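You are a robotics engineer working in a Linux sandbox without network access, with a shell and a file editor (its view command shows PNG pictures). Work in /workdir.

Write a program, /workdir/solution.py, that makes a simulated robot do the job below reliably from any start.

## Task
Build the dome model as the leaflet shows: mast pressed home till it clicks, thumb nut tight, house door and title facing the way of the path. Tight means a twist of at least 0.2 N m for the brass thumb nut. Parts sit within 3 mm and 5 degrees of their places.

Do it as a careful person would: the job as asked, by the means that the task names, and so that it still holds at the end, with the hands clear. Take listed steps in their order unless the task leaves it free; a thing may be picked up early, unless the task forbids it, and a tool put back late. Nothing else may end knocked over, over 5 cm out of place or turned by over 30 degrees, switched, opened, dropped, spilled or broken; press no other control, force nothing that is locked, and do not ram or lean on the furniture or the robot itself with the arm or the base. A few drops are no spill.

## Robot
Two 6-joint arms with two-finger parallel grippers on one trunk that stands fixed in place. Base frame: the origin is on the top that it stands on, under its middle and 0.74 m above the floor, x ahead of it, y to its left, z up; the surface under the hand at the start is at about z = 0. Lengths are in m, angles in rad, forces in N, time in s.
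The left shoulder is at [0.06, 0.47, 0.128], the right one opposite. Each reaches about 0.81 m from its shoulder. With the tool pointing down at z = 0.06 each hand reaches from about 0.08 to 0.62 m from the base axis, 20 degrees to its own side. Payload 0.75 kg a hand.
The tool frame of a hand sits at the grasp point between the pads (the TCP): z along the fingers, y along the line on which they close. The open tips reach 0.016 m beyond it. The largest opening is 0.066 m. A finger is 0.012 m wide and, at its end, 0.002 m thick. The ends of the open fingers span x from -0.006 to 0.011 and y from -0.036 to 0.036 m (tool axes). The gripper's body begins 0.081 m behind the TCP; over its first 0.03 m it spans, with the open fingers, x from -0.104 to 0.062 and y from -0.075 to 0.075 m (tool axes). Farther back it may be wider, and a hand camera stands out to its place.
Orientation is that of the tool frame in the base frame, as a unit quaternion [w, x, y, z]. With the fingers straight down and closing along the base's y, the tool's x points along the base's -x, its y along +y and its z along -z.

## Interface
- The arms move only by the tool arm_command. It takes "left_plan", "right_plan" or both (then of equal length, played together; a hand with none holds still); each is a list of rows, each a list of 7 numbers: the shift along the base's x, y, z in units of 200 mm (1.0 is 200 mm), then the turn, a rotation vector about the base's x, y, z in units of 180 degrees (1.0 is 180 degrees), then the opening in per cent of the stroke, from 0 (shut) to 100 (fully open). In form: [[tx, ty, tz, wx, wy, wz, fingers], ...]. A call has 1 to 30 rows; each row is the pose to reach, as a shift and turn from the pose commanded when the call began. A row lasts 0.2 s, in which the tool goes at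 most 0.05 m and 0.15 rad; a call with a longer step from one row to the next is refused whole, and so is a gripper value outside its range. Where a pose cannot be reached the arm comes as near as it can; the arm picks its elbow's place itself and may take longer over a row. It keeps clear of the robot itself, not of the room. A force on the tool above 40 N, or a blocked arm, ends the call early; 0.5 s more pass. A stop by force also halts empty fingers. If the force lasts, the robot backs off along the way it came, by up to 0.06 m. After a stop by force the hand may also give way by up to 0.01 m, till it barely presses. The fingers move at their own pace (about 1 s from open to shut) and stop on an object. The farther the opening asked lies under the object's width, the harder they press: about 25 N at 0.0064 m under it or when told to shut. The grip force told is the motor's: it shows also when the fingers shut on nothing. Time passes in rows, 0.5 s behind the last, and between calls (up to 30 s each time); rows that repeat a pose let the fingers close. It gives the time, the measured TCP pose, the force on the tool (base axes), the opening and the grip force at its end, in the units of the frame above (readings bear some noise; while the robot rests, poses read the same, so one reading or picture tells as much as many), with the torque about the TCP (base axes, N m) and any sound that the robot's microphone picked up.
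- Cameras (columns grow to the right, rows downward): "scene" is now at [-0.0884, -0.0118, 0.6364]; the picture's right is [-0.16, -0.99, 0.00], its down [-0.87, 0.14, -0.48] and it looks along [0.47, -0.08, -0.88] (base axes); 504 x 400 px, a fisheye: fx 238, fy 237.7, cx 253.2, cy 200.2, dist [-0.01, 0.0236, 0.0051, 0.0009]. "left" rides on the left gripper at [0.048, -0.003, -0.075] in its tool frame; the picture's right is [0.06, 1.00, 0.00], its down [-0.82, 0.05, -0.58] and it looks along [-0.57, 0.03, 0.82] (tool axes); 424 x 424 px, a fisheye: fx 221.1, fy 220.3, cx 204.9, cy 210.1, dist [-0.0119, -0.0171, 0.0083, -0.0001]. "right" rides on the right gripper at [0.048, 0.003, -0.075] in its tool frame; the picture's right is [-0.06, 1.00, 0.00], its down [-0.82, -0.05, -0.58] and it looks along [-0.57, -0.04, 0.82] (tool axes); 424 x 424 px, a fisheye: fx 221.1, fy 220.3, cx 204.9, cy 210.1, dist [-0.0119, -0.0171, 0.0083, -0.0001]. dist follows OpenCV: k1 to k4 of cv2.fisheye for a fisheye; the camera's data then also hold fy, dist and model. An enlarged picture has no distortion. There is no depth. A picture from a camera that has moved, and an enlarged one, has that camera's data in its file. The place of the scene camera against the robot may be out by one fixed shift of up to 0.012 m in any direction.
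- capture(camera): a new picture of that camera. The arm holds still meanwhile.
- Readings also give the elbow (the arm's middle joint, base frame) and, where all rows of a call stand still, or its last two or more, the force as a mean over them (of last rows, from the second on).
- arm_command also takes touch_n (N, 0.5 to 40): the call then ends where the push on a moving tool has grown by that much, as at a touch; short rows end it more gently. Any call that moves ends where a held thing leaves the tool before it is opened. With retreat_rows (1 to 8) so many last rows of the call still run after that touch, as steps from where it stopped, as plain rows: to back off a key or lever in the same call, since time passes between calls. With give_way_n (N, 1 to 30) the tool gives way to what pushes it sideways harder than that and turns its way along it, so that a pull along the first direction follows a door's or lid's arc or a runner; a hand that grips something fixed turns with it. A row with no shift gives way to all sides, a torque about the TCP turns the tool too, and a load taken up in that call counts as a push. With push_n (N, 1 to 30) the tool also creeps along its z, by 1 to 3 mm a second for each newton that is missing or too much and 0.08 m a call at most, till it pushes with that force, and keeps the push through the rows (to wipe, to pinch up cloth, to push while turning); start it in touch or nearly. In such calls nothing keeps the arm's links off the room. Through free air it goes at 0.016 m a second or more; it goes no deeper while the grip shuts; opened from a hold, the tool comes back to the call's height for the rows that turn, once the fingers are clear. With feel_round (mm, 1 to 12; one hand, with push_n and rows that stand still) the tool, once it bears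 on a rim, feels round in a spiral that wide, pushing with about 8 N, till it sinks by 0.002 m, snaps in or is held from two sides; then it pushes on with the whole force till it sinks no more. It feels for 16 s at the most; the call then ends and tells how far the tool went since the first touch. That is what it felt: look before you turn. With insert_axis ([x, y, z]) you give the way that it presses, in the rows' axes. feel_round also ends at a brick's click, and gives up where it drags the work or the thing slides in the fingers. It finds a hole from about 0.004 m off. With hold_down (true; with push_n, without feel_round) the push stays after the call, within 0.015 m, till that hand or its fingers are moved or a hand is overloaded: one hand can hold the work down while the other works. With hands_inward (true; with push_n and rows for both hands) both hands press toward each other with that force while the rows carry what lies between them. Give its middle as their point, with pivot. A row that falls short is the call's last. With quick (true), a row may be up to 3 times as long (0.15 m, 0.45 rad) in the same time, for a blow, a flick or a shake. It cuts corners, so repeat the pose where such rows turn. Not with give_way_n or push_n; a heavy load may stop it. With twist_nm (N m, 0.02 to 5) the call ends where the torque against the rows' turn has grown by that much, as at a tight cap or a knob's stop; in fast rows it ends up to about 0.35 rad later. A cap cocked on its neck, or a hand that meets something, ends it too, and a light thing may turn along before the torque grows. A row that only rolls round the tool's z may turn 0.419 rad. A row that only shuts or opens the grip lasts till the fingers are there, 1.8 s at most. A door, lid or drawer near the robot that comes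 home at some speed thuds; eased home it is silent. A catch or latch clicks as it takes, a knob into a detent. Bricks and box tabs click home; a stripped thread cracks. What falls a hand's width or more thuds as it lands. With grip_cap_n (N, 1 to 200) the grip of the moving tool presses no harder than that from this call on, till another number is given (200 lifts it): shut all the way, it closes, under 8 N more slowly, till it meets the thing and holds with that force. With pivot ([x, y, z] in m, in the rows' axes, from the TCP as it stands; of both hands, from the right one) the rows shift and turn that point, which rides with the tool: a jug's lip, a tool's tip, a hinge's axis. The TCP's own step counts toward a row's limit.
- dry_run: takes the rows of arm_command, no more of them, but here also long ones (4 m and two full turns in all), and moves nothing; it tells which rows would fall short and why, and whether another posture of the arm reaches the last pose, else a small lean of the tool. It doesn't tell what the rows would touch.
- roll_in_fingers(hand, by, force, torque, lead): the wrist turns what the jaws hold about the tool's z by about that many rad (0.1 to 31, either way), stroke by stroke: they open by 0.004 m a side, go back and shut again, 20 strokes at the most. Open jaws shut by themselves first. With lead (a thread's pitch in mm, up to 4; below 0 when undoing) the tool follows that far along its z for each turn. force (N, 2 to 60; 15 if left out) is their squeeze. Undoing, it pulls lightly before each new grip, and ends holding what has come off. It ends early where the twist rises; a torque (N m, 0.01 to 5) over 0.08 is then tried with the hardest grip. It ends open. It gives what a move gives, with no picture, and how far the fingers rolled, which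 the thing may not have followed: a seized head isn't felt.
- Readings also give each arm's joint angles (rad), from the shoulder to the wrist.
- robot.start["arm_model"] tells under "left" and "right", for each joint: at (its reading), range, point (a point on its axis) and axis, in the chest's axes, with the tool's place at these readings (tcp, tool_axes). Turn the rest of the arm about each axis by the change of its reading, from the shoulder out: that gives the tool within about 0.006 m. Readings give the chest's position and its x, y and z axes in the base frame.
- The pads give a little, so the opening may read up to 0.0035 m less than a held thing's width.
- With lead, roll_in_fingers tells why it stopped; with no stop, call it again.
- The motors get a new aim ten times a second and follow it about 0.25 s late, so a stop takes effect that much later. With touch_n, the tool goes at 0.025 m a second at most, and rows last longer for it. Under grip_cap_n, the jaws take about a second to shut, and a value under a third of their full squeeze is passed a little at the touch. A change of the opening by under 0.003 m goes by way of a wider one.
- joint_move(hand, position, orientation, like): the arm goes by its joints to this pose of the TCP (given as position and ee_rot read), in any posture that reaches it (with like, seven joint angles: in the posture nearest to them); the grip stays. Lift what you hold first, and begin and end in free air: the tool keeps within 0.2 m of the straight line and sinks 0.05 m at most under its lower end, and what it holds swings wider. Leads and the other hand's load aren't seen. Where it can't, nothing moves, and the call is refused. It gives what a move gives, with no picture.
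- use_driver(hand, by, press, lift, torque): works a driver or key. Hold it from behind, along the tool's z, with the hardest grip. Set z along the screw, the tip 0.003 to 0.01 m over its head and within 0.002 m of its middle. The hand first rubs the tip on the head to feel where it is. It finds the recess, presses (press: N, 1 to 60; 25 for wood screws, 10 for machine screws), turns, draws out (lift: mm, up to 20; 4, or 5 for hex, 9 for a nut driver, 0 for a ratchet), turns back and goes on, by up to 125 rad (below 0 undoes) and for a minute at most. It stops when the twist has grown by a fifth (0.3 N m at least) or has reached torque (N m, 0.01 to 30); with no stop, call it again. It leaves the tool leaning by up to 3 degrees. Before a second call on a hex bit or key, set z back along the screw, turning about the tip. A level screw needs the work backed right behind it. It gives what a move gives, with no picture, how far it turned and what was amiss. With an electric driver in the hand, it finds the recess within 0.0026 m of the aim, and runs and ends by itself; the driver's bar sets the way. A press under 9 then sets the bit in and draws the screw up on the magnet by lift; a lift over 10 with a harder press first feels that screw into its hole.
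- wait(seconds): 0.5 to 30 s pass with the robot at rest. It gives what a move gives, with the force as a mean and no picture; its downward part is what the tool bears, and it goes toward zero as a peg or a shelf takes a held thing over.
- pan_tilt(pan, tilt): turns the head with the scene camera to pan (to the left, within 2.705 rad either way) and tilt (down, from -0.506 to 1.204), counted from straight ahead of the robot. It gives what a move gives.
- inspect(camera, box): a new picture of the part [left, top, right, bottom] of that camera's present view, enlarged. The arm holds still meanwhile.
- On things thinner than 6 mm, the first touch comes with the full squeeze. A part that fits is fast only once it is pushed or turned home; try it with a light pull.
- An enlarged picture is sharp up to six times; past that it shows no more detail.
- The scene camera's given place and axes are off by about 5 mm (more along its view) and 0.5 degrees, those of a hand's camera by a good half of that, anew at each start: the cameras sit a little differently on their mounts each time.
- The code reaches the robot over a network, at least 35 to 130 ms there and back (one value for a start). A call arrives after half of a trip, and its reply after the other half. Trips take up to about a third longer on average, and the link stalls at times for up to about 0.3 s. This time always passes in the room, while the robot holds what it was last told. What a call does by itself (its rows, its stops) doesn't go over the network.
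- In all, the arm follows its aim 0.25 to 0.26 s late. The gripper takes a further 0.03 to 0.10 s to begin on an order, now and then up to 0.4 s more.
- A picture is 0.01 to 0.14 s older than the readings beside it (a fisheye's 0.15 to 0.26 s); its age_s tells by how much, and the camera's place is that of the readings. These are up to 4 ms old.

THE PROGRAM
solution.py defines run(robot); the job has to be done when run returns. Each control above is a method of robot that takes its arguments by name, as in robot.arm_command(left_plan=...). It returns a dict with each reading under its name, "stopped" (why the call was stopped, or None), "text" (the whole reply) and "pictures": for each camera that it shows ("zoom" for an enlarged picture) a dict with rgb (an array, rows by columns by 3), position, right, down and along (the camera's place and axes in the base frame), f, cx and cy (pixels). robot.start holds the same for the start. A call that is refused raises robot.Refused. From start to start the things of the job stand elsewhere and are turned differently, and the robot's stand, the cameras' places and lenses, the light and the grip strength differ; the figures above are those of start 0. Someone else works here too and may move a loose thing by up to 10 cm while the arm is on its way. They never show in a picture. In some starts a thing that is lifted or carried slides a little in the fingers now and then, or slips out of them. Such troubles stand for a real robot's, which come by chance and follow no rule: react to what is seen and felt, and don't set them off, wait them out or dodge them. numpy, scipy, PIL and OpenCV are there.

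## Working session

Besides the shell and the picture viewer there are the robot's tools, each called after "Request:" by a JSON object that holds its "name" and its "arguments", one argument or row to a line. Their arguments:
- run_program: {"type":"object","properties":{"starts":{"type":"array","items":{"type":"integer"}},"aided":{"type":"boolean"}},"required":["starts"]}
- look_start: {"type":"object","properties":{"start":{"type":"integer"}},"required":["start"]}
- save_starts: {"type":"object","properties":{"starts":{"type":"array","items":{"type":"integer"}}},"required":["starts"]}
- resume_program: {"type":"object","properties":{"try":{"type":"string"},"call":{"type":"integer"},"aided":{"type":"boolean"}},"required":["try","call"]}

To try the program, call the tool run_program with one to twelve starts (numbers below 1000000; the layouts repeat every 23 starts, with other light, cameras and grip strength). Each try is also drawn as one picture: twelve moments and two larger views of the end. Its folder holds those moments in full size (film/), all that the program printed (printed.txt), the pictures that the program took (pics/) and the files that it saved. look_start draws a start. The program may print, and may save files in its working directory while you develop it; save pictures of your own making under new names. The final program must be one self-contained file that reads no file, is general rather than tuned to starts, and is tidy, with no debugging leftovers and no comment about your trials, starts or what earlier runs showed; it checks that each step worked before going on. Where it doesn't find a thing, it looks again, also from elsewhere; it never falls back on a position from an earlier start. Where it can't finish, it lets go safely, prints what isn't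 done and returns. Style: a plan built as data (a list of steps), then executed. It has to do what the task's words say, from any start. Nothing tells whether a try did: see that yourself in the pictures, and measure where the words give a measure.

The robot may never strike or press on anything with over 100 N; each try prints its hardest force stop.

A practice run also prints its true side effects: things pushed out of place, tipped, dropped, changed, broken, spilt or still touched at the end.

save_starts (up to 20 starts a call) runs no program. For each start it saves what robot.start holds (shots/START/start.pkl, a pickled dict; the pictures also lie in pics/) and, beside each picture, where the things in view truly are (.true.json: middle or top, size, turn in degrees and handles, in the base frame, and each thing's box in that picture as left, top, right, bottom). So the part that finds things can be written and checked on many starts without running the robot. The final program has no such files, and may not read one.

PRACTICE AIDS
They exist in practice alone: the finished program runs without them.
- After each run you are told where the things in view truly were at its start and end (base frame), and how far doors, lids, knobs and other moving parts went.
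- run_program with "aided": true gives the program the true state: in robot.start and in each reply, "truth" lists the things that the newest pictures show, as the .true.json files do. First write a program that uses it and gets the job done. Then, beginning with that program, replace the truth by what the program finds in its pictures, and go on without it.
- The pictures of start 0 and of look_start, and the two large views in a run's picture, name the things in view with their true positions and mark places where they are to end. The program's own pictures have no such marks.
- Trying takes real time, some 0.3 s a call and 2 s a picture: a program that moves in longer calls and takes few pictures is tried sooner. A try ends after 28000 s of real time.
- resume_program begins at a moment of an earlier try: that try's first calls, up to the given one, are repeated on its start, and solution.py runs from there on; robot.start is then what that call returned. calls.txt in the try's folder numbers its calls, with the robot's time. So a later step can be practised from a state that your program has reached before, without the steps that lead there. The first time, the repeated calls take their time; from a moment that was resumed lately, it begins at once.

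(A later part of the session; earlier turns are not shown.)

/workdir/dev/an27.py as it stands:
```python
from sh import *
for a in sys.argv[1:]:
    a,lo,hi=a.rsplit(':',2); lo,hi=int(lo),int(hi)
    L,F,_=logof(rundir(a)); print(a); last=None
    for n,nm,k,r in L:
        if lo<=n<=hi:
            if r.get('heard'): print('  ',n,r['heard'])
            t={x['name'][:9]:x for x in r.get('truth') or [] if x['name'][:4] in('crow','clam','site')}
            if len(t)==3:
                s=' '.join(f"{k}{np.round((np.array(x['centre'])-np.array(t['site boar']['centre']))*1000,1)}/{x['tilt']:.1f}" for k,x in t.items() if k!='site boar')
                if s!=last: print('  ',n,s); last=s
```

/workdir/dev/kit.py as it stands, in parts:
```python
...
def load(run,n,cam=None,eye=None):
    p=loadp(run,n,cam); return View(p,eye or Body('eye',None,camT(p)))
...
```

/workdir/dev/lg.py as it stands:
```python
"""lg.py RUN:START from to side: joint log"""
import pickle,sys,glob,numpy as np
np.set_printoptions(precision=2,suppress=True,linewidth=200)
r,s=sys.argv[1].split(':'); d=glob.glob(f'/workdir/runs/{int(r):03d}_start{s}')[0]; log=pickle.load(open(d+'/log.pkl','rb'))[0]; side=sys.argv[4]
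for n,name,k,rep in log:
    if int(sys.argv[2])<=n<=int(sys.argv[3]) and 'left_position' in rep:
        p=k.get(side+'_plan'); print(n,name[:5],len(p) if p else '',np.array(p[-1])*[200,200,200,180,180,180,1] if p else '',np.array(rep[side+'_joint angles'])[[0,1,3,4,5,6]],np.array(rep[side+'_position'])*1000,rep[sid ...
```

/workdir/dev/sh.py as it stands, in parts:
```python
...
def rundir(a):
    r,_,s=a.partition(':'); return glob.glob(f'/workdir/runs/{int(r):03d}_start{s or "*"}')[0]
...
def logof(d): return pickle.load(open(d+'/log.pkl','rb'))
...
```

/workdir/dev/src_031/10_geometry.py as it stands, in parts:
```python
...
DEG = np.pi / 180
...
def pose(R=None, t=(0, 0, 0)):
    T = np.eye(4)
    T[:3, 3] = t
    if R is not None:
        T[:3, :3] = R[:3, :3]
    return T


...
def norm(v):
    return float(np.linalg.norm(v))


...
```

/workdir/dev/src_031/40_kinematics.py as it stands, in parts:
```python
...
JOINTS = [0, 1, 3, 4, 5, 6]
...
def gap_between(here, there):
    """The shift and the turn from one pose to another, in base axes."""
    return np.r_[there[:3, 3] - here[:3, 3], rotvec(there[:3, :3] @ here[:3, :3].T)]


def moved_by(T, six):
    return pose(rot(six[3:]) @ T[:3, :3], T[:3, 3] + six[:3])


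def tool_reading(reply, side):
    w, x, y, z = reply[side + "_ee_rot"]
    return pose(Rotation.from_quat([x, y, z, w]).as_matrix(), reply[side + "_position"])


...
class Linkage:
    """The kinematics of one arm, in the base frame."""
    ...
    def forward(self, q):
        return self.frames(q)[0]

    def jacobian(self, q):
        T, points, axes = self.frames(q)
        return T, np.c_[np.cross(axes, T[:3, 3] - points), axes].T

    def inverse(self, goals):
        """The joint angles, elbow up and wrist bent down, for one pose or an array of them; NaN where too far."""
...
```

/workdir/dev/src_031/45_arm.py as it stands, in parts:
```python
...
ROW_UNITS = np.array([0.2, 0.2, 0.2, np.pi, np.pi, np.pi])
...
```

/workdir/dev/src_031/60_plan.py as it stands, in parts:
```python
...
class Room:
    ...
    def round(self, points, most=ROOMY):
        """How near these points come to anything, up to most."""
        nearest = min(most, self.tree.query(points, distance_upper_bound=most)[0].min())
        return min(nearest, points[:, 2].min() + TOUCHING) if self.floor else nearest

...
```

```bash
cd /workdir/dev && cat > an28.py <<'E'
from sh import *
import glob
for d in sorted(glob.glob('/workdir/runs/03[01]_start*')):
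    L,F,_=logof(d)
    for i,(n,nm,k,r) in enumerate(L):
        if r.get('heard') and 'snap' in str(r['heard']):
            side='left' if 'left_plan' in k else 'right'
            print(d[-11:],n,side,' '.join(f"{x[3][side+'_wrist_force'][2]:.0f}@{x[3][side+'_position'][2]*1000-r[side+'_position'][2]*1000:.1f}" for x in L[i-11:i+1] if 'left_position' in x[3] and x[1]=='arm_command'), 'grip',r[side+'_grip_force'])
E
python an28.py; cd ..; python dev/lg.py 030:40 1030 1075 right | cut -c1-150; grep -n -B2 -A12 "^MAST\b\|^NUT\b" src/27_kinds.py
```

```text
030_start27 151 left 2@20.8 2@20.9 1@20.3 1@17.3 2@15.4 5@12.6 2@8.0 2@5.4 2@3.1 2@1.3 5@0.7 11@0.0 grip 32.7
030_start28 153 left 1@24.3 0@20.7 2@27.7 1@15.4 2@12.9 2@10.4 1@9.3 2@5.8 1@2.7 2@1.8 6@0.0 grip 27.2
030_start29 158 left 2@17.1 2@25.6 1@22.8 2@17.5 2@16.5 1@11.9 1@11.1 1@7.5 3@6.1 2@2.4 3@0.9 2@0.0 grip 32.9
030_start30 128 left 1@15.5 2@21.2 1@18.9 1@16.4 0@15.2 2@12.0 0@8.2 1@6.5 0@4.0 3@1.3 4@1.1 5@0.0 grip 33.3
030_start31 131 left 2@23.1 1@22.6 1@19.8 2@18.2 3@15.4 2@11.6 2@9.3 2@6.1 2@2.3 5@1.0 10@0.0 grip 27.1
030_start40 135 left 2@18.4 2@24.6 2@22.0 3@17.5 1@15.2 1@13.4 3@12.2 2@9.8 1@5.5 2@2.9 3@1.1 8@0.0 grip 21.2
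030_start40 1046 left -0@0.0 -1@0.1 -0@0.1 -0@0.1 1@0.0 0@0.2 -0@0.2 -0@0.0 -1@0.0 0@0.1 -0@0.5 0@0.0 grip 20.5
030_start43 163 left 2@14.9 3@12.9 1@10.1 1@6.9 2@3.1 2@1.0 3@0.9 4@0.7 5@0.0 grip 33.2
030_start46 151 left 2@25.5 1@18.5 2@24.0 2@22.3 2@19.1 2@14.6 3@12.8 2@9.9 1@6.5 3@4.9 1@1.4 4@0.0 grip 20.3
030_start57 129 left 0@11.7 2@10.5 2@7.5 1@4.3 1@1.5 4@1.4 6@1.3 7@1.2 6@0.0 grip 31.2
030_start59 137 left 2@18.6 2@20.5 1@25.3 2@21.5 1@18.1 1@15.4 3@12.9 1@8.8 1@6.4 2@3.1 3@1.1 6@0.0 grip 33.0
030_start61 135 left 2@27.4 1@22.0 1@18.2 1@16.8 1@13.6 1@10.1 2@6.1 2@4.4 2@2.2 3@0.5 3@0.0 grip 21.1
030_start64 162 left 1@19.5 0@19.0 1@27.8 1@18.5 0@17.4 0@14.7 1@12.2 2@8.9 1@6.5 1@4.7 1@2.5 4@0.0 grip 23.1
031_start24 152 left 0@11.8 1@11.3 2@9.0 1@4.0 1@2.6 2@1.3 4@1.1 5@1.0 5@0.0 grip 30.2
031_start25 127 left 2@21.7 2@21.6 1@21.2 2@16.8 2@13.1 1@10.2 2@6.4 2@2.9 3@1.2 7@0.0 grip 33.1
031_start27 145 left 1@21.8 3@24.1 2@21.2 2@19.0 1@16.9 2@14.9 7@13.2 1@9.7 2@8.2 2@4.9 3@1.6 10@0.0 grip 33.2
031_start28 151 left 2@19.9 2@24.5 1@19.4 2@15.5 2@15.2 2@13.0 2@9.4 1@6.3 1@4.2 2@1.4 4@0.0 grip 27.3
031_start32 127 left 2@22.3 1@30.5 2@18.0 2@25.6 1@18.5 1@16.0 2@13.3 2@12.0 3@9.5 1@6.8 3@4.2 6@0.0 grip 22.0
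031_start35 133 left 2@21.6 2@25.6 2@24.1 1@18.9 2@15.4 2@13.4 2@11.2 1@8.9 1@5.2 2@3.0 3@1.2 7@0.0 grip 33.4
031_start42 147 left 2@19.9 2@20.5 1@17.7 1@16.5 2@13.7 4@13.3 0@11.6 1@8.3 2@6.1 1@3.9 4@1.2 5@0.0 grip 32.9
031_start44 125 left 2@24.8 0@17.1 2@23.1 2@20.7 2@17.8 2@15.1 3@14.3 8@13.1 2@8.3 0@4.0 2@2.2 7@0.0 grip 33.8
031_start49 145 left 1@18.8 1@23.1 1@21.2 2@19.0 2@14.4 2@12.3 2@8.5 3@6.8 3@4.9 2@2.0 6@1.0 12@0.0 grip 28.6
031_start56 136 left 2@18.7 1@23.7 2@20.8 2@17.0 2@15.9 2@13.2 2@10.6 1@7.4 2@4.5 1@2.0 5@0.8 11@0.0 grip 21.8
031_start57 127 left 1@15.2 2@12.6 2@10.5 1@7.6 1@5.3 0@1.8 3@0.3 4@0.2 5@0.0 grip 31.1
031_start64 163 left 1@19.3 2@26.1 2@20.4 0@19.0 1@17.9 0@14.2 2@11.0 0@7.8 1@5.2 1@2.9 1@1.1 3@0.0 grip 22.7
1030 arm_c   [-0.17 -0.26  1.8   0.64  1.75 -1.79] [ 324.9 -398.1  283. ] [0.0, 0.2, 0.4] 0.0661
1031 arm_c   [-0.17 -0.26  1.8   0.64  1.75 -1.79] [ 324.9 -398.1  283. ] [0.2, 0.2, 1.1] 0.0661
1032 arm_c   [-0.17 -0.26  1.8   0.64  1.75 -1.79] [ 324.9 -398.1  283. ] [0.8, -0.1, -0.2] 0.0661
1033 arm_c   [-0.17 -0.26  1.8   0.64  1.75 -1.79] [ 324.9 -398.1  283. ] [0.2, -0.6, -0.2] 0.0661
1034 arm_c   [-0.17 -0.26  1.8   0.64  1.75 -1.79] [ 324.9 -398.1  283. ] [-0.4, 0.7, -0.2] 0.0661
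1035 arm_c   [-0.17 -0.26  1.8   0.64  1.75 -1.79] [ 324.9 -398.1  283. ] [0.5, 0.0, -1.0] 0.0661
1036 arm_c   [-0.17 -0.26  1.8   0.64  1.75 -1.79] [ 324.9 -398.1  283. ] [-0.5, -1.1, -0.4] 0.0661
1037 arm_c   [-0.17 -0.26  1.8   0.64  1.75 -1.79] [ 324.9 -398.1  283. ] [0.1, 0.4, -0.3] 0.0661
1038 arm_c   [-0.17 -0.26  1.8   0.64  1.75 -1.79] [ 324.9 -398.1  283. ] [0.0, -0.1, -0.1] 0.0661
1039 arm_c   [-0.17 -0.26  1.8   0.64  1.75 -1.79] [ 324.9 -398.1  283. ] [0.0, -0.3, 0.3] 0.0661
1040 arm_c   [-0.17 -0.26  1.8   0.64  1.75 -1.79] [ 324.9 -398.1  283. ] [0.1, -0.4, -0.3] 0.0661
1041 arm_c   [-0.17 -0.26  1.8   0.64  1.75 -1.79] [ 324.9 -398.1  283. ] [-0.4, 0.1, 0.5] 0.0661
1042 arm_c   [-0.17 -0.26  1.8   0.64  1.75 -1.79] [ 324.9 -398.1  283. ] [-0.5, -0.2, 0.2] 0.0661
1043 arm_c   [-0.17 -0.26  1.8   0.64  1.75 -1.79] [ 324.9 -398.1  283. ] [1.0, -0.4, 0.1] 0.0661
1044 arm_c   [-0.17 -0.26  1.8   0.64  1.75 -1.79] [ 324.9 -398.1  283. ] [0.4, -0.1, -0.7] 0.0661
1045 arm_c   [-0.17 -0.26  1.8   0.64  1.75 -1.79] [ 324.9 -398.1  283. ] [0.7, 0.3, 0.7] 0.0661
1046 arm_c   [-0.17 -0.26  1.8   0.64  1.75 -1.79] [ 324.9 -398.1  283. ] [-0.2, 0.2, 0.2] 0.0661
1047 arm_c   [-0.17 -0.26  1.8   0.64  1.75 -1.79] [ 324.9 -398.1  283. ] [0.7, 0.6, 0.2] 0.0661
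1048 arm_c   [-0.17 -0.26  1.8   0.64  1.75 -1.79] [ 324.9 -398.1  283. ] [0.0, -0.4, 0.0] 0.0661
1049 arm_c   [-0.17 -0.26  1.8   0.64  1.75 -1.79] [ 324.9 -398.1  283. ] [-0.2, 0.5, 0.1] 0.0661
1050 arm_c   [-0.17 -0.26  1.8   0.64  1.75 -1.79] [ 324.9 -398.1  283. ] [0.3, 0.0, 0.0] 0.0661
1051 arm_c   [-0.17 -0.26  1.8   0.64  1.75 -1.79] [ 324.9 -398.1  283. ] [0.1, -0.3, 0.3] 0.0661
1052 arm_c   [-0.17 -0.26  1.8   0.64  1.75 -1.79] [ 324.9 -398.1  283. ] [-0.6, 0.2, 0.2] 0.0661
1056 arm_c   [-0.17 -0.26  1.8   0.64  1.75 -1.79] [ 324.9 -398.1  283. ] [-0.5, -0.7, -0.6] 0.0661
1060 arm_c   [-0.17 -0.26  1.8   0.64  1.75 -1.79] [ 324.9 -398.1  283. ] [0.4, 0.2, -0.1] 0.0661
1064 arm_c   [-0.17 -0.26  1.8   0.64  1.75 -1.79] [ 324.9 -398.1  283. ] [0.9, -1.3, -0.2] 0.0661
1065 arm_c   [-0.17 -0.26  1.8   0.64  1.75 -1.79] [ 324.9 -398.1  283. ] [0.3, -0.7, 0.3] 0.0661
1066 arm_c   [-0.17 -0.26  1.8   0.64  1.75 -1.79] [ 324.9 -398.1  283. ] [-0.7, 0.1, -0.3] 0.0661
1067 arm_c   [-0.17 -0.26  1.8   0.64  1.75 -1.79] [ 324.9 -398.1  283. ] [0.0, -0.7, -0.8] 0.0661
1068 arm_c   [-0.17 -0.26  1.8   0.64  1.75 -1.79] [ 324.9 -398.1  283. ] [0.5, 0.2, 0.6] 0.0661
1069 arm_c   [-0.17 -0.26  1.8   0.64  1.75 -1.79] [ 324.9 -398.1  283. ] [0.2, 0.4, -0.3] 0.0661
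1070 arm_c   [-0.17 -0.26  1.8   0.64  1.75 -1.79] [ 324.9 -398.1  283. ] [0.1, 0.7, -0.7] 0.0661
1071 arm_c   [-0.17 -0.26  1.8   0.64  1.75 -1.79] [ 324.9 -398.1  283. ] [0.3, -0.1, 0.2] 0.0661
1072 arm_c   [-0.17 -0.26  1.8   0.64  1.75 -1.79] [ 324.9 -398.1  283. ] [-0.1, 0.5, 0.4] 0.0661
1073 arm_c   [-0.17 -0.26  1.8   0.64  1.75 -1.79] [ 324.9 -398.1  283. ] [-0.9, -0.2, -0.6] 0.0661
1074 arm_c   [-0.17 -0.26  1.8   0.64  1.75 -1.79] [ 324.9 -398.1  283. ] [0.3, 0.2, -0.3] 0.0661
57-HOUSE = Kind(house_faces(), ["roof", "yellow"], (UP, X, -X, Y, -Y),
58-             pinches=[((0, 0, 21), X, 44), ((0, 0, 21), Y, 36)], marks=rectangle(44, 36, 0), entry=6)
59:MAST = Kind(mast_faces(), ["walnut"], (X, UP), turns=4, pinches=[((0, 0, z), X, 14) for z in (95, 65, 35)], entry=16, drive=3.5)
60-HUB = Kind(hub_faces(), ["orange"], (UP, -UP), turns=4, pinches=[((0, 0, 10), X, 56), ((0, 0, 10), X + Y, 56)], entry=38)
61-RIB = Kind(rib_faces(), ["ply"], (Y, -Y),
62-           pinches=[((x, 0, z), Y, 6) for x, z in ((-21, 90), (-41, 104), (-8, 60), (-62, 116), (0, 35))]
63-           + [((-2, 0, 39), (1, 0, 0.16), 14), ((-46, 0, 106.5), (0.63, 0, 0.78), 14)],
64-           marks=[(0, 0, 0), (-82, 0, 118)], entry=13.5)
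65-DISC = Kind(tube(26, 3.45, 0, 8, "white", bore="dark"), ["white"], turns=12, flips=True,
66-            pinches=[((0, 0, 4), X, 52)], entry=19.5)
67:NUT = Kind(nut_faces(), ["brass"], (UP, -UP, X), turns=12, pinches=[((0, 0, 9.5), X, 28)], entry=13, drive=6.5, stand_off=40)
68-RING = Kind(tube(90, 80, 0, 10, "teal", 64), ["teal"], turns=16, flips=True,
69-            pinches=[((85, 0, 5), X, 10)], marks=circle(85, 0, 4), play=1.5, entry=10)
70-TITLE = Kind(title_faces(), ["white", "navy"], (UP, Y, -Y),
71-             pinches=[*(((x, 0, 24), Y, 4) for x in (0, 17, -17)), ((0, 0, 20), X, 60)],
72-             marks=[(-30, 0, 0), (30, 0, 0)], entry=8)
73-RED_TREE, GREEN_TREE = (Kind(tree_faces(paint), [paint], (X, UP, -UP), [X - 0.8 * UP], turns=9,
74-                             pinches=[((0, 0, 51), Y, 35)], entry=13, drive=5)
75-                        for paint in ("red", "green"))
76-
77-# Turns after which a thing looks nearly the same but does not fit.
78-TWINS = {HUB: turn_z(45 * DEG), TITLE: shift(z=34 * MM) @ turn_y(np.pi)}
79-
```

```bash
cd /workdir/dev && python an27.py 30:40:1005:1060 | cut -c1-100; cd ..; python dev/lg.py 030:40 1018 1050 left | cut -c1-150; grep -c "heard: pop" runs/0[23]*/trace.txt | grep -v ":0"; sed -n 1,60p src/25_parts.py
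```

```text
30:40
   1005 crown hub[   0.    0.  124.]/0.0 clamp dis[ -1.   0. 137.]/0.0
   1039 crown hub[  0.  -1. 124.]/0.0 clamp dis[ -1.   0. 137.]/0.0
   1040 crown hub[   0.    0.  124.]/0.0 clamp dis[ -1.   0. 137.]/0.0
   1045 pop
   1045 crown hub[ -1.   0. 124.]/0.0 clamp dis[ -2.   0. 137.]/0.0
   1046 snap
   1046 crown hub[   0.    0.  124.]/0.0 clamp dis[   0.    0.  137.]/0.0
   1049 crown hub[   1.    0.  124.]/0.0 clamp dis[   0.    0.  137.]/0.0
1018 arm_c 11 [  0.     0.     0.     2.87   1.77 159.02  60.61] [1.13 0.47 1.06 0.02 1.64 0.07] [260.9  30.6 180.5] [0.9, -1.6, -0.2] 0.0398
1019 arm_c 11 [  0.     0.     0.     2.87   1.77 159.02  60.61] [1.13 0.47 1.06 0.02 1.65 2.84] [260.5  30.9 181. ] [-0.1, 1.2, -1.3] 0.0398
1020 arm_c 5 [  0.     0.     0.    -0.26  -0.16 -14.32  60.61] [1.13 0.47 1.06 0.02 1.64 2.6 ] [260.9  30.4 181.2] [-0.3, -0.6, -0.8] 0.0398
1024 arm_c 3 [0. 0. 0. 0. 0. 0. 0.] [1.13 0.47 1.06 0.02 1.64 2.6 ] [261.1  30.4 181.1] [1.0, -2.8, -0.4] 0.0258
1028 arm_c 5 [ -0.     0.    -0.05  -0.31  -0.19 -17.18   0.  ] [1.13 0.47 1.06 0.02 1.64 2.3 ] [261.   30.8 181.1] [-1.8, 3.2, -0.7] 0.0258
1029 arm_c 5 [ -0.     0.    -0.05  -0.31  -0.19 -17.18   0.  ] [1.13 0.47 1.06 0.02 1.65 2.  ] [261.   30.8 181.1] [-2.2, 0.7, -0.1] 0.0258
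1030 arm_c 5 [ -0.     0.    -0.05  -0.31  -0.19 -17.18   0.  ] [1.13 0.47 1.06 0.02 1.65 1.7 ] [260.8  30.9 181.2] [0.2, -1.7, -0.8] 0.0258
1031 arm_c 5 [ -0.     0.    -0.05  -0.31  -0.19 -17.18   0.  ] [1.13 0.47 1.06 0.02 1.65 1.41] [260.7  30.9 181.2] [-1.6, 2.1, -0.4] 0.0258
1032 arm_c 5 [ -0.     0.    -0.05  -0.31  -0.19 -17.18   0.  ] [1.13 0.47 1.06 0.02 1.65 1.1 ] [260.9  30.9 181.2] [0.1, 0.2, 0.0] 0.0258
1033 arm_c 5 [ -0.     0.    -0.05  -0.31  -0.19 -17.18   0.  ] [1.13 0.47 1.06 0.02 1.65 0.8 ] [260.8  31.1 181.1] [-1.6, 3.3, -0.6] 0.0258
1034 arm_c 5 [ -0.     0.    -0.05  -0.31  -0.19 -17.18   0.  ] [1.13 0.47 1.05 0.02 1.65 0.5 ] [260.9  31.2 181.1] [-0.6, 2.8, -0.1] 0.0258
1035 arm_c 5 [ -0.     0.    -0.05  -0.31  -0.19 -17.18   0.  ] [1.13 0.47 1.05 0.02 1.65 0.2 ] [261.1  31.4 181.1] [-2.0, 2.2, -0.2] 0.0258
1036 arm_c 5 [ -0.     0.    -0.05  -0.31  -0.19 -17.18   0.  ] [ 1.13  0.47  1.05  0.02  1.65 -0.09] [261.3  31.8 181.2] [-1.4, 2.0, -0.9] 0.0258
1037 arm_c 5 [ -0.     0.    -0.05  -0.31  -0.19 -17.18   0.  ] [ 1.13  0.47  1.05  0.02  1.65 -0.39] [261.4  31.7 181.2] [-0.6, 1.7, -0.1] 0.0258
1038 arm_c 5 [ -0.     0.    -0.05  -0.31  -0.19 -17.18   0.  ] [ 1.13  0.47  1.05  0.02  1.65 -0.69] [261.7  31.8 181.2] [-0.3, 2.8, -0.2] 0.0258
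1039 arm_c 5 [ -0.     0.    -0.05  -0.31  -0.19 -17.18   0.  ] [ 1.13  0.47  1.05  0.02  1.65 -1.  ] [261.8  31.5 181.1] [1.5, -2.0, 0.9] 0.0258
1040 arm_c 5 [ -0.     0.    -0.05  -0.31  -0.19 -17.18   0.  ] [ 1.13  0.47  1.06  0.02  1.65 -1.29] [261.5  31.1 181.3] [1.1, -1.8, 0.2] 0.0258
1041 arm_c 5 [-0.    0.   -0.02 -0.12 -0.08 -6.87  0.  ] [ 1.13  0.47  1.05  0.02  1.65 -1.41] [261.6  31.5 181.3] [-1.8, 4.0, -0.1] 0.0258
1042 arm_c 5 [-0.    0.   -0.02 -0.12 -0.08 -6.87  0.  ] [ 1.13  0.47  1.05  0.02  1.65 -1.53] [262.1  32.  181.1] [-1.0, 2.0, -0.4] 0.0258
1043 arm_c 5 [-0.    0.   -0.02 -0.12 -0.08 -6.87  0.  ] [ 1.13  0.47  1.05  0.02  1.65 -1.65] [262.7  31.9 181.1] [-0.9, 0.5, -0.8] 0.0258
1044 arm_c 5 [-0.    0.   -0.02 -0.12 -0.08 -6.87  0.  ] [ 1.13  0.47  1.05  0.01  1.65 -1.78] [264.2  31.9 181.2] [-0.3, 1.7, 0.1] 0.0258
1045 arm_c 5 [ -0.     0.    -0.05  -0.31  -0.19 -17.18   0.  ] [ 1.13  0.47  1.05  0.01  1.64 -2.08] [266.3  32.1 181.6] [0.0, 1.8, -0.2] 0.0246
1046 arm_c 5 [ -0.     0.    -0.05  -0.31  -0.19 -17.18   0.  ] [ 1.13  0.47  1.05  0.01  1.64 -2.36] [265.3  31.2 181.1] [2.7, -4.6, 0.2] 0.0246
1047 arm_c 5 [-0.    0.   -0.02 -0.12 -0.08 -6.87  0.  ] [ 1.13  0.47  1.05  0.02  1.64 -2.49] [265.1  30.  181.1] [1.8, -2.2, 0.2] 0.0244
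1048 arm_c 5 [-0.    0.   -0.02 -0.12 -0.08 -6.87  0.  ] [ 1.13  0.47  1.05  0.02  1.63 -2.61] [264.9  29.5 181. ] [4.8, -7.1, -0.7] 0.023
1049 arm_c 3 [ 0.    0.    0.    0.    0.    0.   60.61] [ 1.13  0.47  1.05  0.02  1.63 -2.61] [265.4  29.2 180.9] [1.2, -1.7, 0.2] 0.04
1050 arm_c 11 [  0.     0.     0.     2.82   1.74 156.33  60.61] [1.13 0.47 1.05 0.02 1.65 0.1 ] [261.9  32.7 180.8] [-1.2, 4.0, -3.1] 0.04
runs/020_start11/trace.txt:1
runs/026_start7/trace.txt:1
runs/027_start30/trace.txt:2
runs/027_start39/trace.txt:1
runs/027_start43/trace.txt:1
runs/030_start40/trace.txt:1
runs/031_start32/trace.txt:1
runs/031_start49/trace.txt:1


RIB_RADIUS, RIB_ANGLES = 105.0, 22.5 + 45.0 * np.arange(8)
HOUSE_AT, TITLE_AT = (0.0, -50.0), (108.0, -120.0)
RED_TREE_AT, GREEN_TREES_AT = (-126.0, -111.0), ((-126.0, 111.0), (126.0, 111.0))
RACK_ROW, HOLDER_TITLE_AT = 34.0 * (np.arange(8) - 3.5), (0.0, -60.0)


def board_faces():
    """The origin is in the middle of the lawn; the path runs toward -y."""
    faces = slab(300.8, 270.7, -18, 0, 1.5, "pine")
    faces += [(rectangle(293.5, 263.3, 0.02), "lawn"), (circle(91.3, 0.06, 64), "sand")]
    faces += put([(rectangle(17, 51.7, 0.04), "sand")], -8.1, -105.85)
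    for angle in RIB_ANGLES:
        faces += put(put(pocket(14.8, 6.8, 3.55, 12, 1.2, 3, "orange"), RIB_RADIUS), yaw=angle)
    faces += pocket(14.6, 14.6, 4.05, 16, 1.3, 3, "orange")
    faces += put(pocket(45, 37, 3.2, 6, 1.1, 2.5, "grey"), *HOUSE_AT)
    faces += put(pocket(61.2, 5, 3.05, 7.5, 1.0, 2.5, "grey"), *TITLE_AT)
    for place in (RED_TREE_AT, *GREEN_TREES_AT):
        faces += put(tube(10, 4.1, 0, 13, "grey", 24, "dark"), *place)
    return faces


def rack_faces():
    """The origin is in the middle of the row of pockets for the ribs' feet; their heads lie toward -x."""
    faces = put(slab(112.6, 273.5, -8, 0, 1, "pine"), -39) + put(slab(10, 272, 108.5, 118, 0.8, "pine"), -83.3)
    for y in (-130.3, 130.3):
        faces += put(block(10, 10, 0, 108.5, "pine"), -83.3, y)
    for y in RACK_ROW:
        faces += put(pocket(14.9, 6.6, 3.25, 10, 1.2, 3, "grey"), 0, y)
        for side in (-5.7, 5.7):
            faces += put(block(9.9, 4.1, 118, 123.75, "grey"), -83.3, y + side)
    return faces


def holder_faces():
    """The origin is under the mast."""
    faces = put(slab(72, 280, -8, 0, 1, "pine"), 0, 60) + pocket(14.8, 14.8, 3.27, 15, 1.2, 3, "grey")
    faces += put(pocket(61.3, 5.2, 3.2, 9, 1, 2.5, "grey"), *HOLDER_TITLE_AT)
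    for y in (60, 120, 180):
        faces += put(tube(9.85, 4.3, 0, 12, "grey", 24, "dark"), 0, y)
    return faces


def house_faces():
    """The door is in the wall toward -y."""
    gables = [np.array([(x, -18, 32), (x, 18, 32), (x, 0, 46)]) for x in (-22, 22)]
    faces = block(44, 36, 0, 32, "yellow") + loft(gables, "roof")
    return faces + put(block(9, 1, 7.1, 24.2, "dark"), -9, -18) + put(block(11, 1, 15.1, 24.2, "dark"), 9, -18)


def mast_faces():
    stud = loft([circle(3, 128, 16), circle(3, 150, 16), circle(2, 151, 16)], "steel")
    return block(14, 14, 0, 112.8, "walnut") + block(9, 9, 112.8, 128, "walnut")[1:] + stud


def hub_faces():
    def tooth(slot, z):
        sin, cos = np.sin(22.5 * DEG), np.cos(22.5 * DEG)
        (x0, y0), (x1, y1) = ((r * cos + slot * sin, r * sin - slot * cos) for r in (12.45, 27.6))
```

```bash
cd /workdir/dev && cat > an29.py <<'E'
from sh import *
a,lo,hi,side=sys.argv[1],int(sys.argv[2]),int(sys.argv[3]),sys.argv[4]
d=rundir(a); L,F,_=logof(d); st=pickle.load(open(d+'/start.pkl','rb'))
link=Linkage(st['arm_model'][side],np.array(st['chest position']))
for n,nm,k,r in L:
    if lo<=n<=hi and nm=='arm_command':
        q=np.array(r[side+'_joint angles'])[JOINTS]; T=link.forward(q); R=tool_reading(r,side)
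        print(n,np.round(np.array(k[side+'_plan'][-1][:3])*200,1),np.round(q,3),np.round(T[:3,3]*1000,1),np.round(R[:3,3]*1000,1),np.round(gap_between(T,R)[3:]/DEG,1),np.round(R[:3,2]/DEG,1)[:2],r[side+'_wrist_force'],r[side+'_moment'])
E
python an29.py 31:32 864 890 right
```

```text
864 [ 0.2  0.2 -3. ] [ 1.16  0.62  0.76  0.06  1.73 -2.6 ] [ 259.    15.6  195.9] [ 258.7   15.6  195.7] [-0.1  0.  -0.1] [-2.1  3.1] [4.8, 9.0, 2.3] [-0.02, 0.04, 0.04]
865 [ 0.2  0.3 -3. ] [ 1.16  0.62  0.76  0.06  1.72 -2.6 ] [ 259.1   15.9  193.8] [ 259.    16.1  194.2] [-0.   0.  -0.1] [-2.1  3.2] [4.7, 9.1, 2.7] [-0.06, 0.08, 0.03]
866 [ 0.1  0.1 -3. ] [ 1.16  0.62  0.78  0.06  1.71 -2.6 ] [ 259.2   16.3  188.7] [ 259.1   16.1  189.3] [-0.  -0.1 -0. ] [-2.1  3.1] [4.8, 9.3, 2.7] [-0.03, 0.08, 0.05]
867 [ 0.   0.1 -1.3] [ 1.16  0.62  0.79  0.05  1.7  -2.6 ] [ 259.    16.   187.8] [ 258.8   16.   187.5] [-0.   0.1 -0. ] [-2.1  3.1] [4.5, 10.7, 2.6] [-0.05, 0.07, -0.01]
868 [ 0.  0.  0.] [ 1.16  0.61  0.8   0.06  1.69 -2.6 ] [ 258.5   16.   187.2] [ 258.6   15.8  187.5] [-0.1  0.1 -0.1] [-2.1  3.2] [4.4, 8.7, 2.3] [-0.11, -0.02, 0.0]
869 [-0.  0. -3.] [ 1.16  0.61  0.81  0.06  1.68 -2.6 ] [ 258.7   16.4  187.8] [ 258.6   16.   187.3] [-0.3  0.  -0.1] [-1.9  3.3] [4.1, 8.9, 4.2] [-0.18, 0.02, 0.01]
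870 [-0.  0. -3.] [ 1.16  0.6   0.83  0.06  1.67 -2.6 ] [ 258.3   15.5  187.4] [ 258.4   15.2  186.8] [-0.1  0.1 -0.1] [-1.9  3.7] [3.0, 7.5, 4.0] [-0.17, 0.04, -0.06]
871 [-0.  0. -3.] [ 1.16  0.59  0.84  0.06  1.66 -2.6 ] [ 259.    15.8  186.8] [ 258.6   15.6  186.3] [-0.2  0.1 -0. ] [-1.7  3.9] [3.7, 9.0, 6.5] [-0.21, 0.03, -0.06]
872 [-0.  0. -3.] [ 1.16  0.58  0.86  0.06  1.64 -2.6 ] [ 258.7   15.2  185.8] [ 258.4   15.1  186.3] [ 0. -0.  0.] [-1.6  4.4] [3.3, 6.8, 7.1] [-0.19, 0.0, -0.02]
873 [-0.  0. -3.] [ 1.16  0.58  0.87  0.06  1.63 -2.6 ] [ 258.6   15.1  185.7] [ 258.5   15.3  186.2] [-0.  -0.  -0.1] [-1.5  4.6] [2.9, 6.3, 8.7] [-0.2, 0.01, -0.04]
874 [-0.  0. -3.] [ 1.16  0.57  0.87  0.06  1.62 -2.6 ] [ 259.    15.9  186.6] [ 258.7   15.8  186.1] [-0.2  0.  -0. ] [-1.3  5. ] [2.4, 5.8, 10.6] [-0.23, 0.01, -0.04]
875 [-0.  0. -3.] [ 1.16  0.56  0.89  0.06  1.61 -2.6 ] [ 258.8   15.4  185.3] [ 258.5   15.2  186.1] [-0.1 -0.  -0.1] [-1.1  5.3] [2.8, 5.5, 11.4] [-0.23, 0.0, -0.02]
876 [-0.  0. -3.] [ 1.16  0.56  0.9   0.06  1.6  -2.6 ] [ 259.    15.9  186. ] [ 258.8   16.   186. ] [-0.1  0.  -0.1] [-1.   5.7] [2.7, 4.7, 12.6] [-0.26, -0.01, -0.04]
877 [ 0.  0. -3.] [ 1.16  0.55  0.91  0.06  1.59 -2.6 ] [ 259.    15.9  186.1] [ 258.8   16.   185.9] [-0.  -0.1 -0. ] [-0.8  6.1] [2.1, 3.8, 14.6] [-0.2, -0.02, -0.02]
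878 [ 0.  0. -3.] [ 1.16  0.55  0.92  0.05  1.57 -2.6 ] [ 259.3   15.7  185.9] [ 258.8   15.9  185.9] [-0.   0.1 -0. ] [-0.6  6.4] [2.4, 4.4, 16.5] [-0.21, -0.06, -0.06]
879 [ 0.  0. -3.] [ 1.16  0.54  0.94  0.05  1.56 -2.6 ] [ 259.4   15.9  185.7] [ 258.8   15.8  185.5] [ 0.   0.2 -0. ] [-0.5  6.9] [1.2, 3.7, 16.6] [-0.19, -0.04, -0.02]
880 [ 0.  0. -3.] [ 1.16  0.54  0.95  0.05  1.55 -2.6 ] [ 258.8   15.8  180.8] [ 258.9   15.6  181.1] [-0.1  0.1 -0. ] [-0.5  6.6] [0.2, 1.8, 14.7] [-0.12, -0.06, -0.07]
881 [-0.1 -0.1 26. ] [ 1.16  0.58  0.87  0.06  1.64 -2.6 ] [ 257.    13.6  185.1] [ 257.    13.6  185.3] [ 0.  -0.  -0.1] [-1.8  4.1] [-3.8, -8.1, -0.6] [0.1, -0.02, 0.03]
885 [-0.   0.  -0.2] [ 1.16  0.59  0.85  0.06  1.65 -1.41] [ 257.    15.2  185.4] [ 256.3   15.3  185.3] [ 0.   0.1  0.1] [-1.8  4.1] [-2.5, -7.0, 0.0] [0.23, 0.02, 0.09]
886 [-0.   0.  -0.2] [ 1.16  0.59  0.85  0.06  1.65 -0.21] [ 256.6   15.2  185.7] [ 256.3   15.5  185.2] [-0.1 -0.   0. ] [-1.8  4. ] [-0.6, -3.0, -0.3] [0.15, -0.06, 0.07]
887 [-0.   0.  -0.2] [ 1.17  0.59  0.86  0.06  1.64  0.99] [ 255.7   16.3  183.2] [ 256.1   16.4  183.6] [-0.  -0.  -0.1] [-1.9  4.1] [2.3, 5.3, 2.2] [0.06, 0.04, 0.05]
888 [-0.   0.  -0.2] [ 1.16  0.59  0.86  0.06  1.65  2.19] [ 256.9   14.9  183.6] [ 256.6   15.1  183.1] [-0. -0. -0.] [-1.8  3.9] [-2.5, -5.6, 0.1] [0.17, -0.13, 0.04]
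889 [-0.   0.  -0.1] [ 1.16  0.59  0.86  0.06  1.65  2.7 ] [ 256.8   14.8  183.1] [ 256.4   14.8  183.2] [-0.1 -0.   0.1] [-1.9  3.7] [-1.5, -6.4, 0.4] [0.06, -0.04, 0.1]
890 [ 0.  0.  0.] [ 1.16  0.59  0.86  0.06  1.65  2.71] [ 256.8   14.8  183.1] [ 256.6   14.7  183.3] [ 0.  -0.1 -0.1] [-1.8  3.8] [-1.7, -4.9, -1.7] [0.07, 0.02, 0.08]
```

```bash
cd /workdir/dev && cat > an30.py <<'E'
from sh import *
np.set_printoptions(precision=3,suppress=True)
# joint stiffness: change of (aim - q) against change of read torque, over runs of small rows without turn
for a in sys.argv[1:]:
    d=rundir(a); L,F,_=logof(d); st=pickle.load(open(d+'/start.pkl','rb'))
    for side in('left','right'):
        link=Linkage(st['arm_model'][side],np.array(st['chest position'])); aimed=None; E=[];Tq=[]; prev=None
        for n,nm,k,r in L:
            if nm=='joint_move' and k['hand']==side:
                w,x,y,z=k['orientation']; aimed=pose(Rotation.from_quat([x,y,z,w]).as_matrix(),k['position']); prev=None
            elif nm=='arm_command' and side+'_plan' in k and aimed is not None:
                six=np.array(k[side+'_plan'][-1][:6])*ROW_UNITS; aimed=moved_by(aimed,six)
                if r['stopped'] or 'out of reach' in r['text']: aimed=None; continue
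                q=np.array(r[side+'_joint angles'])[JOINTS]; T,J=link.jacobian(q)
                e=np.linalg.solve(J,gap_between(T,aimed)); t=-J.T@np.r_[r[side+'_wrist_force'],r[side+'_moment']]
                if prev is not None and norm(six[:3])<0.02 and norm(six[3:])<0.05: E.append(e-prev[0]);Tq.append(t-prev[1])
                prev=e,t
        E,Tq=np.array(E),np.array(Tq)
        print(a,side,len(E),'K',(E*Tq).sum(0)/(E*E).sum(0),(Tq*Tq).sum(0)/(E*Tq).sum(0),'r',np.array([np.corrcoef(E[:,j],Tq[:,j])[0,1] for j in range(6)]),'sd',Tq.std(0))
E
python an30.py 31:32 31:49 31:28 31:64 31:57
```

```text
31:32 left 339 K [  27.446  116.411   64.289   18.416   15.351    5.751] [ 1183.674   582.138   658.161   584.857   704.593    47.628] r [ 0.152  0.448  0.311  0.179  0.146  0.346] sd [ 0.326  0.91   0.779  0.153  0.375  0.038]
31:32 right 269 K [ 13.62  -23.58   78.265   0.019 -23.205   8.311] [  1626.232   -796.717    311.188 531890.064  -1303.822     25.112] r [ 0.092 -0.162  0.495  0.001 -0.129  0.57 ] sd [ 0.369  0.783  0.939  0.153  0.703  0.052]
31:49 left 326 K [41.778 86.253 69.103 -1.176  5.831  5.27 ] [   591.059    962.299    569.205 -10426.975   2048.342     48.688] r [ 0.266  0.3    0.348 -0.011  0.053  0.325] sd [ 0.359  0.99   0.873  0.153  0.424  0.04 ]
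31:49 right 264 K [ 17.22   -8.351  55.156   2.737 -17.54    7.07 ] [ 1608.159 -2799.027   331.569  3719.114 -1649.928    32.25 ] r [ 0.103 -0.048  0.397  0.027 -0.101  0.47 ] sd [ 0.451  0.889  0.925  0.162  0.683  0.047]
31:28 left 485 K [ 35.041   2.28   70.796  19.707  12.663   8.219] [   509.239  17280.768    426.74     508.827   1517.176     35.442] r [ 0.261  0.012  0.406  0.197  0.092  0.474] sd [ 0.387  0.87   0.949  0.164  0.574  0.049]
31:28 right 145 K [ 13.968  80.422  71.1     7.332  34.88    4.062] [ 2857.212   886.875   820.862   621.889   551.385    49.929] r [ 0.071  0.307  0.292  0.111  0.249  0.281] sd [ 0.316  1.005  1.012  0.128  0.504  0.04 ]
31:64 left 345 K [ 46.669  51.661  63.741  29.02    9.992   9.298] [  213.85   1759.767   584.532   262.059  1210.641    34.012] r [ 0.467  0.171  0.333  0.333  0.091  0.523] sd [ 0.417  0.944  0.794  0.175  0.369  0.044]
31:64 right 378 K [ 38.381 -26.022 121.704  -6.975 -10.806  10.172] [  409.171  -831.69    336.976 -1926.065 -4941.196    23.261] r [ 0.304 -0.159  0.591 -0.063 -0.037  0.658] sd [ 0.375  0.771  1.091  0.161  0.787  0.05 ]
31:57 left 249 K [ 26.321  53.011 117.185   4.41   -2.647   4.336] [ 1765.975  2591.293   474.603   737.294 -7272.213    38.937] r [ 0.122  0.143  0.497  0.077 -0.019  0.334] sd [ 0.318  1.119  0.918  0.131  0.444  0.037]
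31:57 right 347 K [ 22.231  24.175 130.368  17.307  -2.035   8.187] [  1432.525   1829.468    326.83     385.363 -12977.608     31.691] r [ 0.124  0.121  0.628  0.212 -0.012  0.509] sd [ 0.379  0.818  0.855  0.158  0.498  0.047]
```

```bash
cd /workdir/dev && cat > an31.py <<'E'
from sh import *
np.set_printoptions(precision=3,suppress=True)
for a in sys.argv[1:]:
    a,lo,hi,side=a.rsplit(':',3); lo,hi=int(lo),int(hi)
    d=rundir(a); L,F,_=logof(d); st=pickle.load(open(d+'/start.pkl','rb'))
    link=Linkage(st['arm_model'][side],np.array(st['chest position'])); aimed=None
    print(a)
    for n,nm,k,r in L:
        if nm=='joint_move' and k['hand']==side:
            w,x,y,z=k['orientation']; aimed=pose(Rotation.from_quat([x,y,z,w]).as_matrix(),k['position'])
        elif nm=='arm_command' and side+'_plan' in k and aimed is not None:
            six=np.array(k[side+'_plan'][-1][:6])*ROW_UNITS; aimed=moved_by(aimed,six)
            if lo<=n<=hi:
                q=np.array(r[side+'_joint angles'])[JOINTS]; T,J=link.jacobian(q)
                e=link.inverse(aimed)-q; t=-J.T@np.r_[r[side+'_wrist_force'],r[side+'_moment']]
                print(n,'q',q,'e',e,'tau',np.round(t,2))
E
python an31.py 31:32:866:892:right 31:49:826:843:right
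```

```text
31:32
866 q [ 1.161  0.62   0.782  0.056  1.705 -2.601] e [ 0.002 -0.036 -0.     0.001 -0.006  0.001] tau [ 0.43  0.73  2.31  0.06  2.04  0.04]
867 q [ 1.162  0.616  0.792  0.054  1.698 -2.601] e [ 0.001 -0.033 -0.004  0.003 -0.004  0.001] tau [ 0.07  0.6   2.46 -0.07  2.26 -0.02]
868 q [ 1.162  0.611  0.803  0.056  1.689 -2.601] e [ 0.001 -0.028 -0.015  0.001  0.005  0.001] tau [ 0.41  0.54  2.09  0.17  1.87 -0.  ]
869 q [ 1.162  0.607  0.808  0.056  1.682 -2.601] e [ 0.001 -0.028 -0.005  0.001 -0.     0.   ] tau [ 0.22  1.45  2.6   0.07  1.82  0.  ]
870 q [ 1.162  0.597  0.827  0.056  1.669 -2.601] e [ 0.001 -0.021 -0.008  0.001  0.    -0.   ] tau [ 0.03  1.45  2.31 -0.04  1.48 -0.07]
871 q [ 1.161  0.593  0.836  0.056  1.658 -2.601] e [ 0.002 -0.019 -0.003  0.001 -0.001 -0.001] tau [ 0.07  2.64  3.32 -0.03  1.81 -0.07]
872 q [ 1.161  0.583  0.857  0.056  1.642 -2.601] e [ 0.002 -0.012 -0.009  0.001  0.003 -0.002] tau [ 0.27  3.11  3.23  0.07  1.42 -0.03]
873 q [ 1.161  0.578  0.866  0.056  1.634 -2.601] e [ 0.002 -0.009 -0.004  0.001 -0.    -0.002] tau [ 0.2   3.97  3.63  0.02  1.31 -0.05]
874 q [ 1.161  0.572  0.874  0.056  1.621 -2.601] e [ 0.002 -0.005  0.001  0.001  0.001 -0.003] tau [ 0.05  4.98  4.11 -0.04  1.2  -0.05]
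875 q [ 1.161  0.564  0.892  0.056  1.607 -2.601] e [ 0.002  0.001 -0.003  0.001  0.004 -0.004] tau [ 0.29  5.41  4.38  0.05  1.2  -0.02]
876 q [ 1.161  0.56   0.897  0.056  1.599 -2.601] e [ 0.002  0.003  0.004  0.001  0.001 -0.004] tau [ 0.42  6.07  4.62  0.1   1.05 -0.04]
877 q [ 1.161  0.553  0.909  0.056  1.587 -2.601] e [ 0.002  0.009  0.005  0.001  0.002 -0.005] tau [ 0.28  7.24  5.17  0.02  0.95 -0.02]
878 q [ 1.161  0.546  0.922  0.054  1.574 -2.601] e [ 0.002  0.015  0.004  0.003  0.004 -0.006] tau [ 0.35  8.2   5.92  0.06  1.15 -0.05]
879 q [ 1.161  0.539  0.935  0.054  1.56  -2.602] e [ 0.002  0.021  0.003  0.003  0.007 -0.005] tau [-0.13  8.34  5.81 -0.13  0.97 -0.02]
880 q [ 1.162  0.539  0.951  0.054  1.548 -2.602] e [ 0.001  0.02  -0.002  0.003  0.008 -0.006] tau [-0.19  7.54  4.91 -0.15  0.56 -0.06]
881 q [ 1.162  0.579  0.866  0.058  1.644 -2.602] e [ 0.001 -0.006 -0.028 -0.001  0.009 -0.   ] tau [-0.27  0.3  -1.53 -0.08 -1.69  0.03]
885 q [ 1.164  0.586  0.853  0.056  1.649 -1.405] e [-0.001 -0.013 -0.014  0.001  0.004  0.003] tau [ 0.08  0.63 -0.98 -0.04 -1.28  0.1 ]
886 q [ 1.164  0.586  0.852  0.058  1.651 -0.206] e [-0.001 -0.013 -0.012 -0.001  0.001  0.004] tau [ 0.23  0.18 -0.41  0.11 -0.44  0.08]
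887 q [ 1.166  0.588  0.857  0.059  1.644  0.99 ] e [-0.003 -0.016 -0.016 -0.002  0.007  0.008] tau [ 0.03  0.87  1.65 -0.08  1.21  0.05]
888 q [ 1.164  0.586  0.859  0.056  1.646  2.187] e [-0.001 -0.014 -0.017  0.001  0.004  0.011] tau [-0.15  0.6  -0.75  0.02 -1.02  0.05]
889 q [ 1.164  0.588  0.857  0.056  1.649  2.704] e [-0.001 -0.016 -0.015  0.001  0.001  0.007] tau [ 0.43  0.64 -0.85  0.22 -1.22  0.1 ]
890 q [ 1.164  0.588  0.857  0.056  1.649  2.707] e [-0.001 -0.016 -0.015  0.001  0.001  0.004] tau [ 0.06 -0.55 -1.3   0.03 -1.    0.08]
891 q [ 1.164  0.588  0.862  0.056  1.649 -0.063] e [-0.001 -0.016 -0.02   0.001  0.001 -0.005] tau [-0.07 -1.18 -1.94  0.06 -1.25 -0.05]
892 q [ 1.164  0.588  0.857  0.056  1.649 -2.843] e [-0.001 -0.016 -0.015  0.001  0.001 -0.003] tau [ 0.39 -0.38 -0.64  0.18 -0.5  -0.06]
31:49
826 q [ 1.236  0.639  0.721 -0.037  1.81  -2.601] e [ 0.    -0.037  0.001  0.007 -0.005  0.006] tau [-0.32  0.57  2.23 -0.05  2.11  0.03]
827 q [ 1.236  0.63   0.75  -0.037  1.789 -2.601] e [ 0.    -0.033 -0.01   0.007  0.003  0.006] tau [ 0.2   0.71  2.36  0.16  2.14  0.02]
828 q [ 1.236  0.627  0.766 -0.037  1.775 -2.599] e [-0.    -0.031 -0.013  0.008  0.005  0.004] tau [ 0.42  1.06  2.44  0.21  1.99  0.05]
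829 q [ 1.236  0.625  0.782 -0.037  1.763 -2.599] e [-0.001 -0.032 -0.015  0.008  0.005  0.004] tau [-0.25  0.5   2.06 -0.01  1.9   0.05]
830 q [ 1.236  0.621  0.798 -0.037  1.751 -2.599] e [-0.001 -0.03  -0.017  0.008  0.006  0.004] tau [ 0.03  0.61  2.27  0.09  2.04  0.03]
831 q [ 1.236  0.614  0.808 -0.037  1.742 -2.599] e [-0.001 -0.023 -0.027  0.008  0.015  0.004] tau [ 0.42  0.31  1.95  0.19  1.85  0.01]
835 q [ 1.236  0.614  0.799 -0.031  1.751 -1.403] e [-0.001 -0.023 -0.017  0.002  0.005  0.008] tau [ 0.2  -1.8  -1.19  0.1  -0.11  0.06]
836 q [ 1.236  0.614  0.798 -0.031  1.751 -0.199] e [-0.001 -0.023 -0.015  0.002  0.004  0.004] tau [ 0.23 -1.17 -0.57  0.12  0.11  0.06]
837 q [ 1.236  0.614  0.799 -0.028  1.747  1.   ] e [-0.001 -0.023 -0.015 -0.001  0.007  0.005] tau [-0.04 -0.04  0.82  0.08  0.89  0.11]
838 q [ 1.236  0.614  0.796 -0.03   1.751  2.203] e [-0.001 -0.024 -0.011  0.001  0.003  0.002] tau [ 0.24 -0.    0.47  0.22  0.48  0.08]
839 q [ 1.236  0.614  0.796 -0.03   1.751  2.693] e [-0.001 -0.024 -0.011  0.001  0.002  0.009] tau [-0.04 -1.98 -1.81  0.05 -0.61  0.08]
840 q [ 1.236  0.614  0.796 -0.03   1.751  2.697] e [-0.001 -0.024 -0.011  0.001  0.002  0.005] tau [ 0.25 -0.81 -0.86  0.13 -0.45  0.07]
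841 q [ 1.236  0.614  0.792 -0.031  1.756 -0.068] e [-0.001 -0.024 -0.007  0.002 -0.003 -0.004] tau [-0.01 -0.22 -0.2  -0.01 -0.06 -0.05]
842 q [ 1.236  0.614  0.794 -0.033  1.752 -2.838] e [-0.001 -0.024 -0.009  0.004  0.001 -0.007] tau [-0.19  0.   -0.21 -0.12 -0.22 -0.07]
843 q [ 1.236  0.614  0.796 -0.031  1.752 -2.602] e [-0.001 -0.024 -0.011  0.002  0.001  0.007] tau [-0.13 -0.2  -0.01 -0.01  0.13  0.04]
```

```bash
cd /workdir && ls runs/031_start32 | head; sed -n '1,3p;866,870p' runs/031_start32/calls.txt | cut -c1-200; ls dev | tr '\n' ' '
```

```text
calls.txt
film
film.png
log.pkl
pics
printed.txt
solution.py
start.pkl
trace.txt
1 3.6 s arm_command
2 5.4 s arm_command
3 6.2 s joint_move
866 985.8 s arm_command
867 986.6 s arm_command
868 988.1 s arm_command
869 988.9 s arm_command
870 989.6 s arm_command
an1.py an10.py an11.py an12.py an13.py an14.py an15.py an16.py an17.py an18.py an19.py an2.py an20.py an21.py an22.py an23.py an24.py an25.py an26.py an27.py an28.py an29.py an3.py an30.py an31.py an4.py an5.py an6.py an7.py an8.py an9.py base0.py base1.py base2.py bd.py c_board.py c_board2.py c_finger.py c_finger2.py c_finger3.py c_nut.py c_parts.py c_parts2.py c_rack.py cr.py debug.py dr.py e1.py e10.py e11.py e12.py e2.py e3.py e4.py e5.py e6.py e7.py e8.py e9.py ed.py kit.py lg.py mk.sh mont.py old_handover.py.txt ortho.py p7.sh res.py selfcol.pkl sh.py src_030 src_031 st.py state.py t1.py t10.py t11.py t12.py t13.py t14.py t15.py t16.py t2.py t3.py t4.py t5.py t6.py t7.py t8.py t9.py tr.py 
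```

```bash
cd /workdir && cat > dev/x1.py <<'E'

def run(robot):
    side='right'; st=robot.start
    link=Linkage(ARM[side],np.array([0,0,0.128])); last=[st]
    def show(tag,r):
        t={x['name'][:4]:x for x in r.get('truth') or [] if x['name'][:4] in('crow','site')}
        s=f"{np.round((np.array(t['crow']['centre'])-np.array(t['site']['centre']))*1000)} tilt {t['crow']['tilt']} turn {t['crow'].get('turn')}" if len(t)==2 else ''
        print(tag,np.round(np.array(r[side+'_position'])*1000,1),r[side+'_wrist_force'],r[side+'_moment'][2],r[side+'_finger_gap'],s,r.get('heard') or '')
    def dq(tag,d,rows=3,o=0):
        q=np.array(last[0][side+'_joint angles'])[JOINTS]; six=gap_between(link.forward(q),link.forward(q+d))
        r=robot.arm_command(**{side+'_plan':[[*(six*min(1,(i+1)/rows)/ROW_UNITS).tolist(),o] for i in range(rows+1)]}); last[0]=r; show(tag,r); return r.get('heard')
    show('start',st)
    S=np.array([0,1,0.4,0,0,0.]); R=np.array([0,0,0,0,0,1.])
    for k in range(5):
        if dq('press',0.012*S): return
    for k in range(3):
        if dq('ccw',-0.06*R): return
    for k in range(3):
        dq('ease',-0.012*S)
        for j in range(3):
            if dq('ccw',-0.05*R): return
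        if dq('cw',0.15*R): return
    for j in range(6):
        dq('ease',-0.012*S)
        if dq('ccw',-0.02*R): return
        if dq('press',0.04*S): return
        dq('ease',-0.028*S)
E
python - <<'E'
import pickle
st=pickle.load(open('/workdir/runs/031_start32/start.pkl','rb'))
open('/workdir/dev/x1_arm.py','w').write('\nARM='+repr(st['arm_model'])+'\n')
E
cat src/[0-8]*.py dev/x1_arm.py dev/x1.py > solution.py; python -m py_compile solution.py; head -c 400 dev/x1_arm.py; python - <<'E'
import pickle
L=pickle.load(open('/workdir/runs/031_start32/log.pkl','rb'))[0]
print([x for x in L[867][3]['truth'] if x['name'].startswith('crown')])
E
```

```text
ARM={'left': {'at': [0.3653, -0.07208, 0.0, 1.57219, -0.00052, 1.65981, 0.3639], 'range': [[-3.05433, 3.05433], [-1.81514, 1.22173], [0.0, 0.0], [0.03491, 3.10669], [-3.05433, 3.05433], [-1.8326, 2.19911], [-3.05433, 3.05433]], 'point': [[0.06, 0.47, -0.048], [0.06, 0.47, 0.0], [0.06, 0.47, 0.0], [0.0953, 0.4565, 0.3035], [0.2816, 0.3852, 0.3177], [0.3748, 0.3496, 0.3247], [0.373, 0.3503, 0.22]],[{'name': 'crown hub', 'centre': [0.266, 0.009, 0.143], 'size': [0.056, 0.056, 0.018], 'yaw': -180.0, 'tilt': 0, 'foot_top_z': [0.133, 0.153]}]
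```

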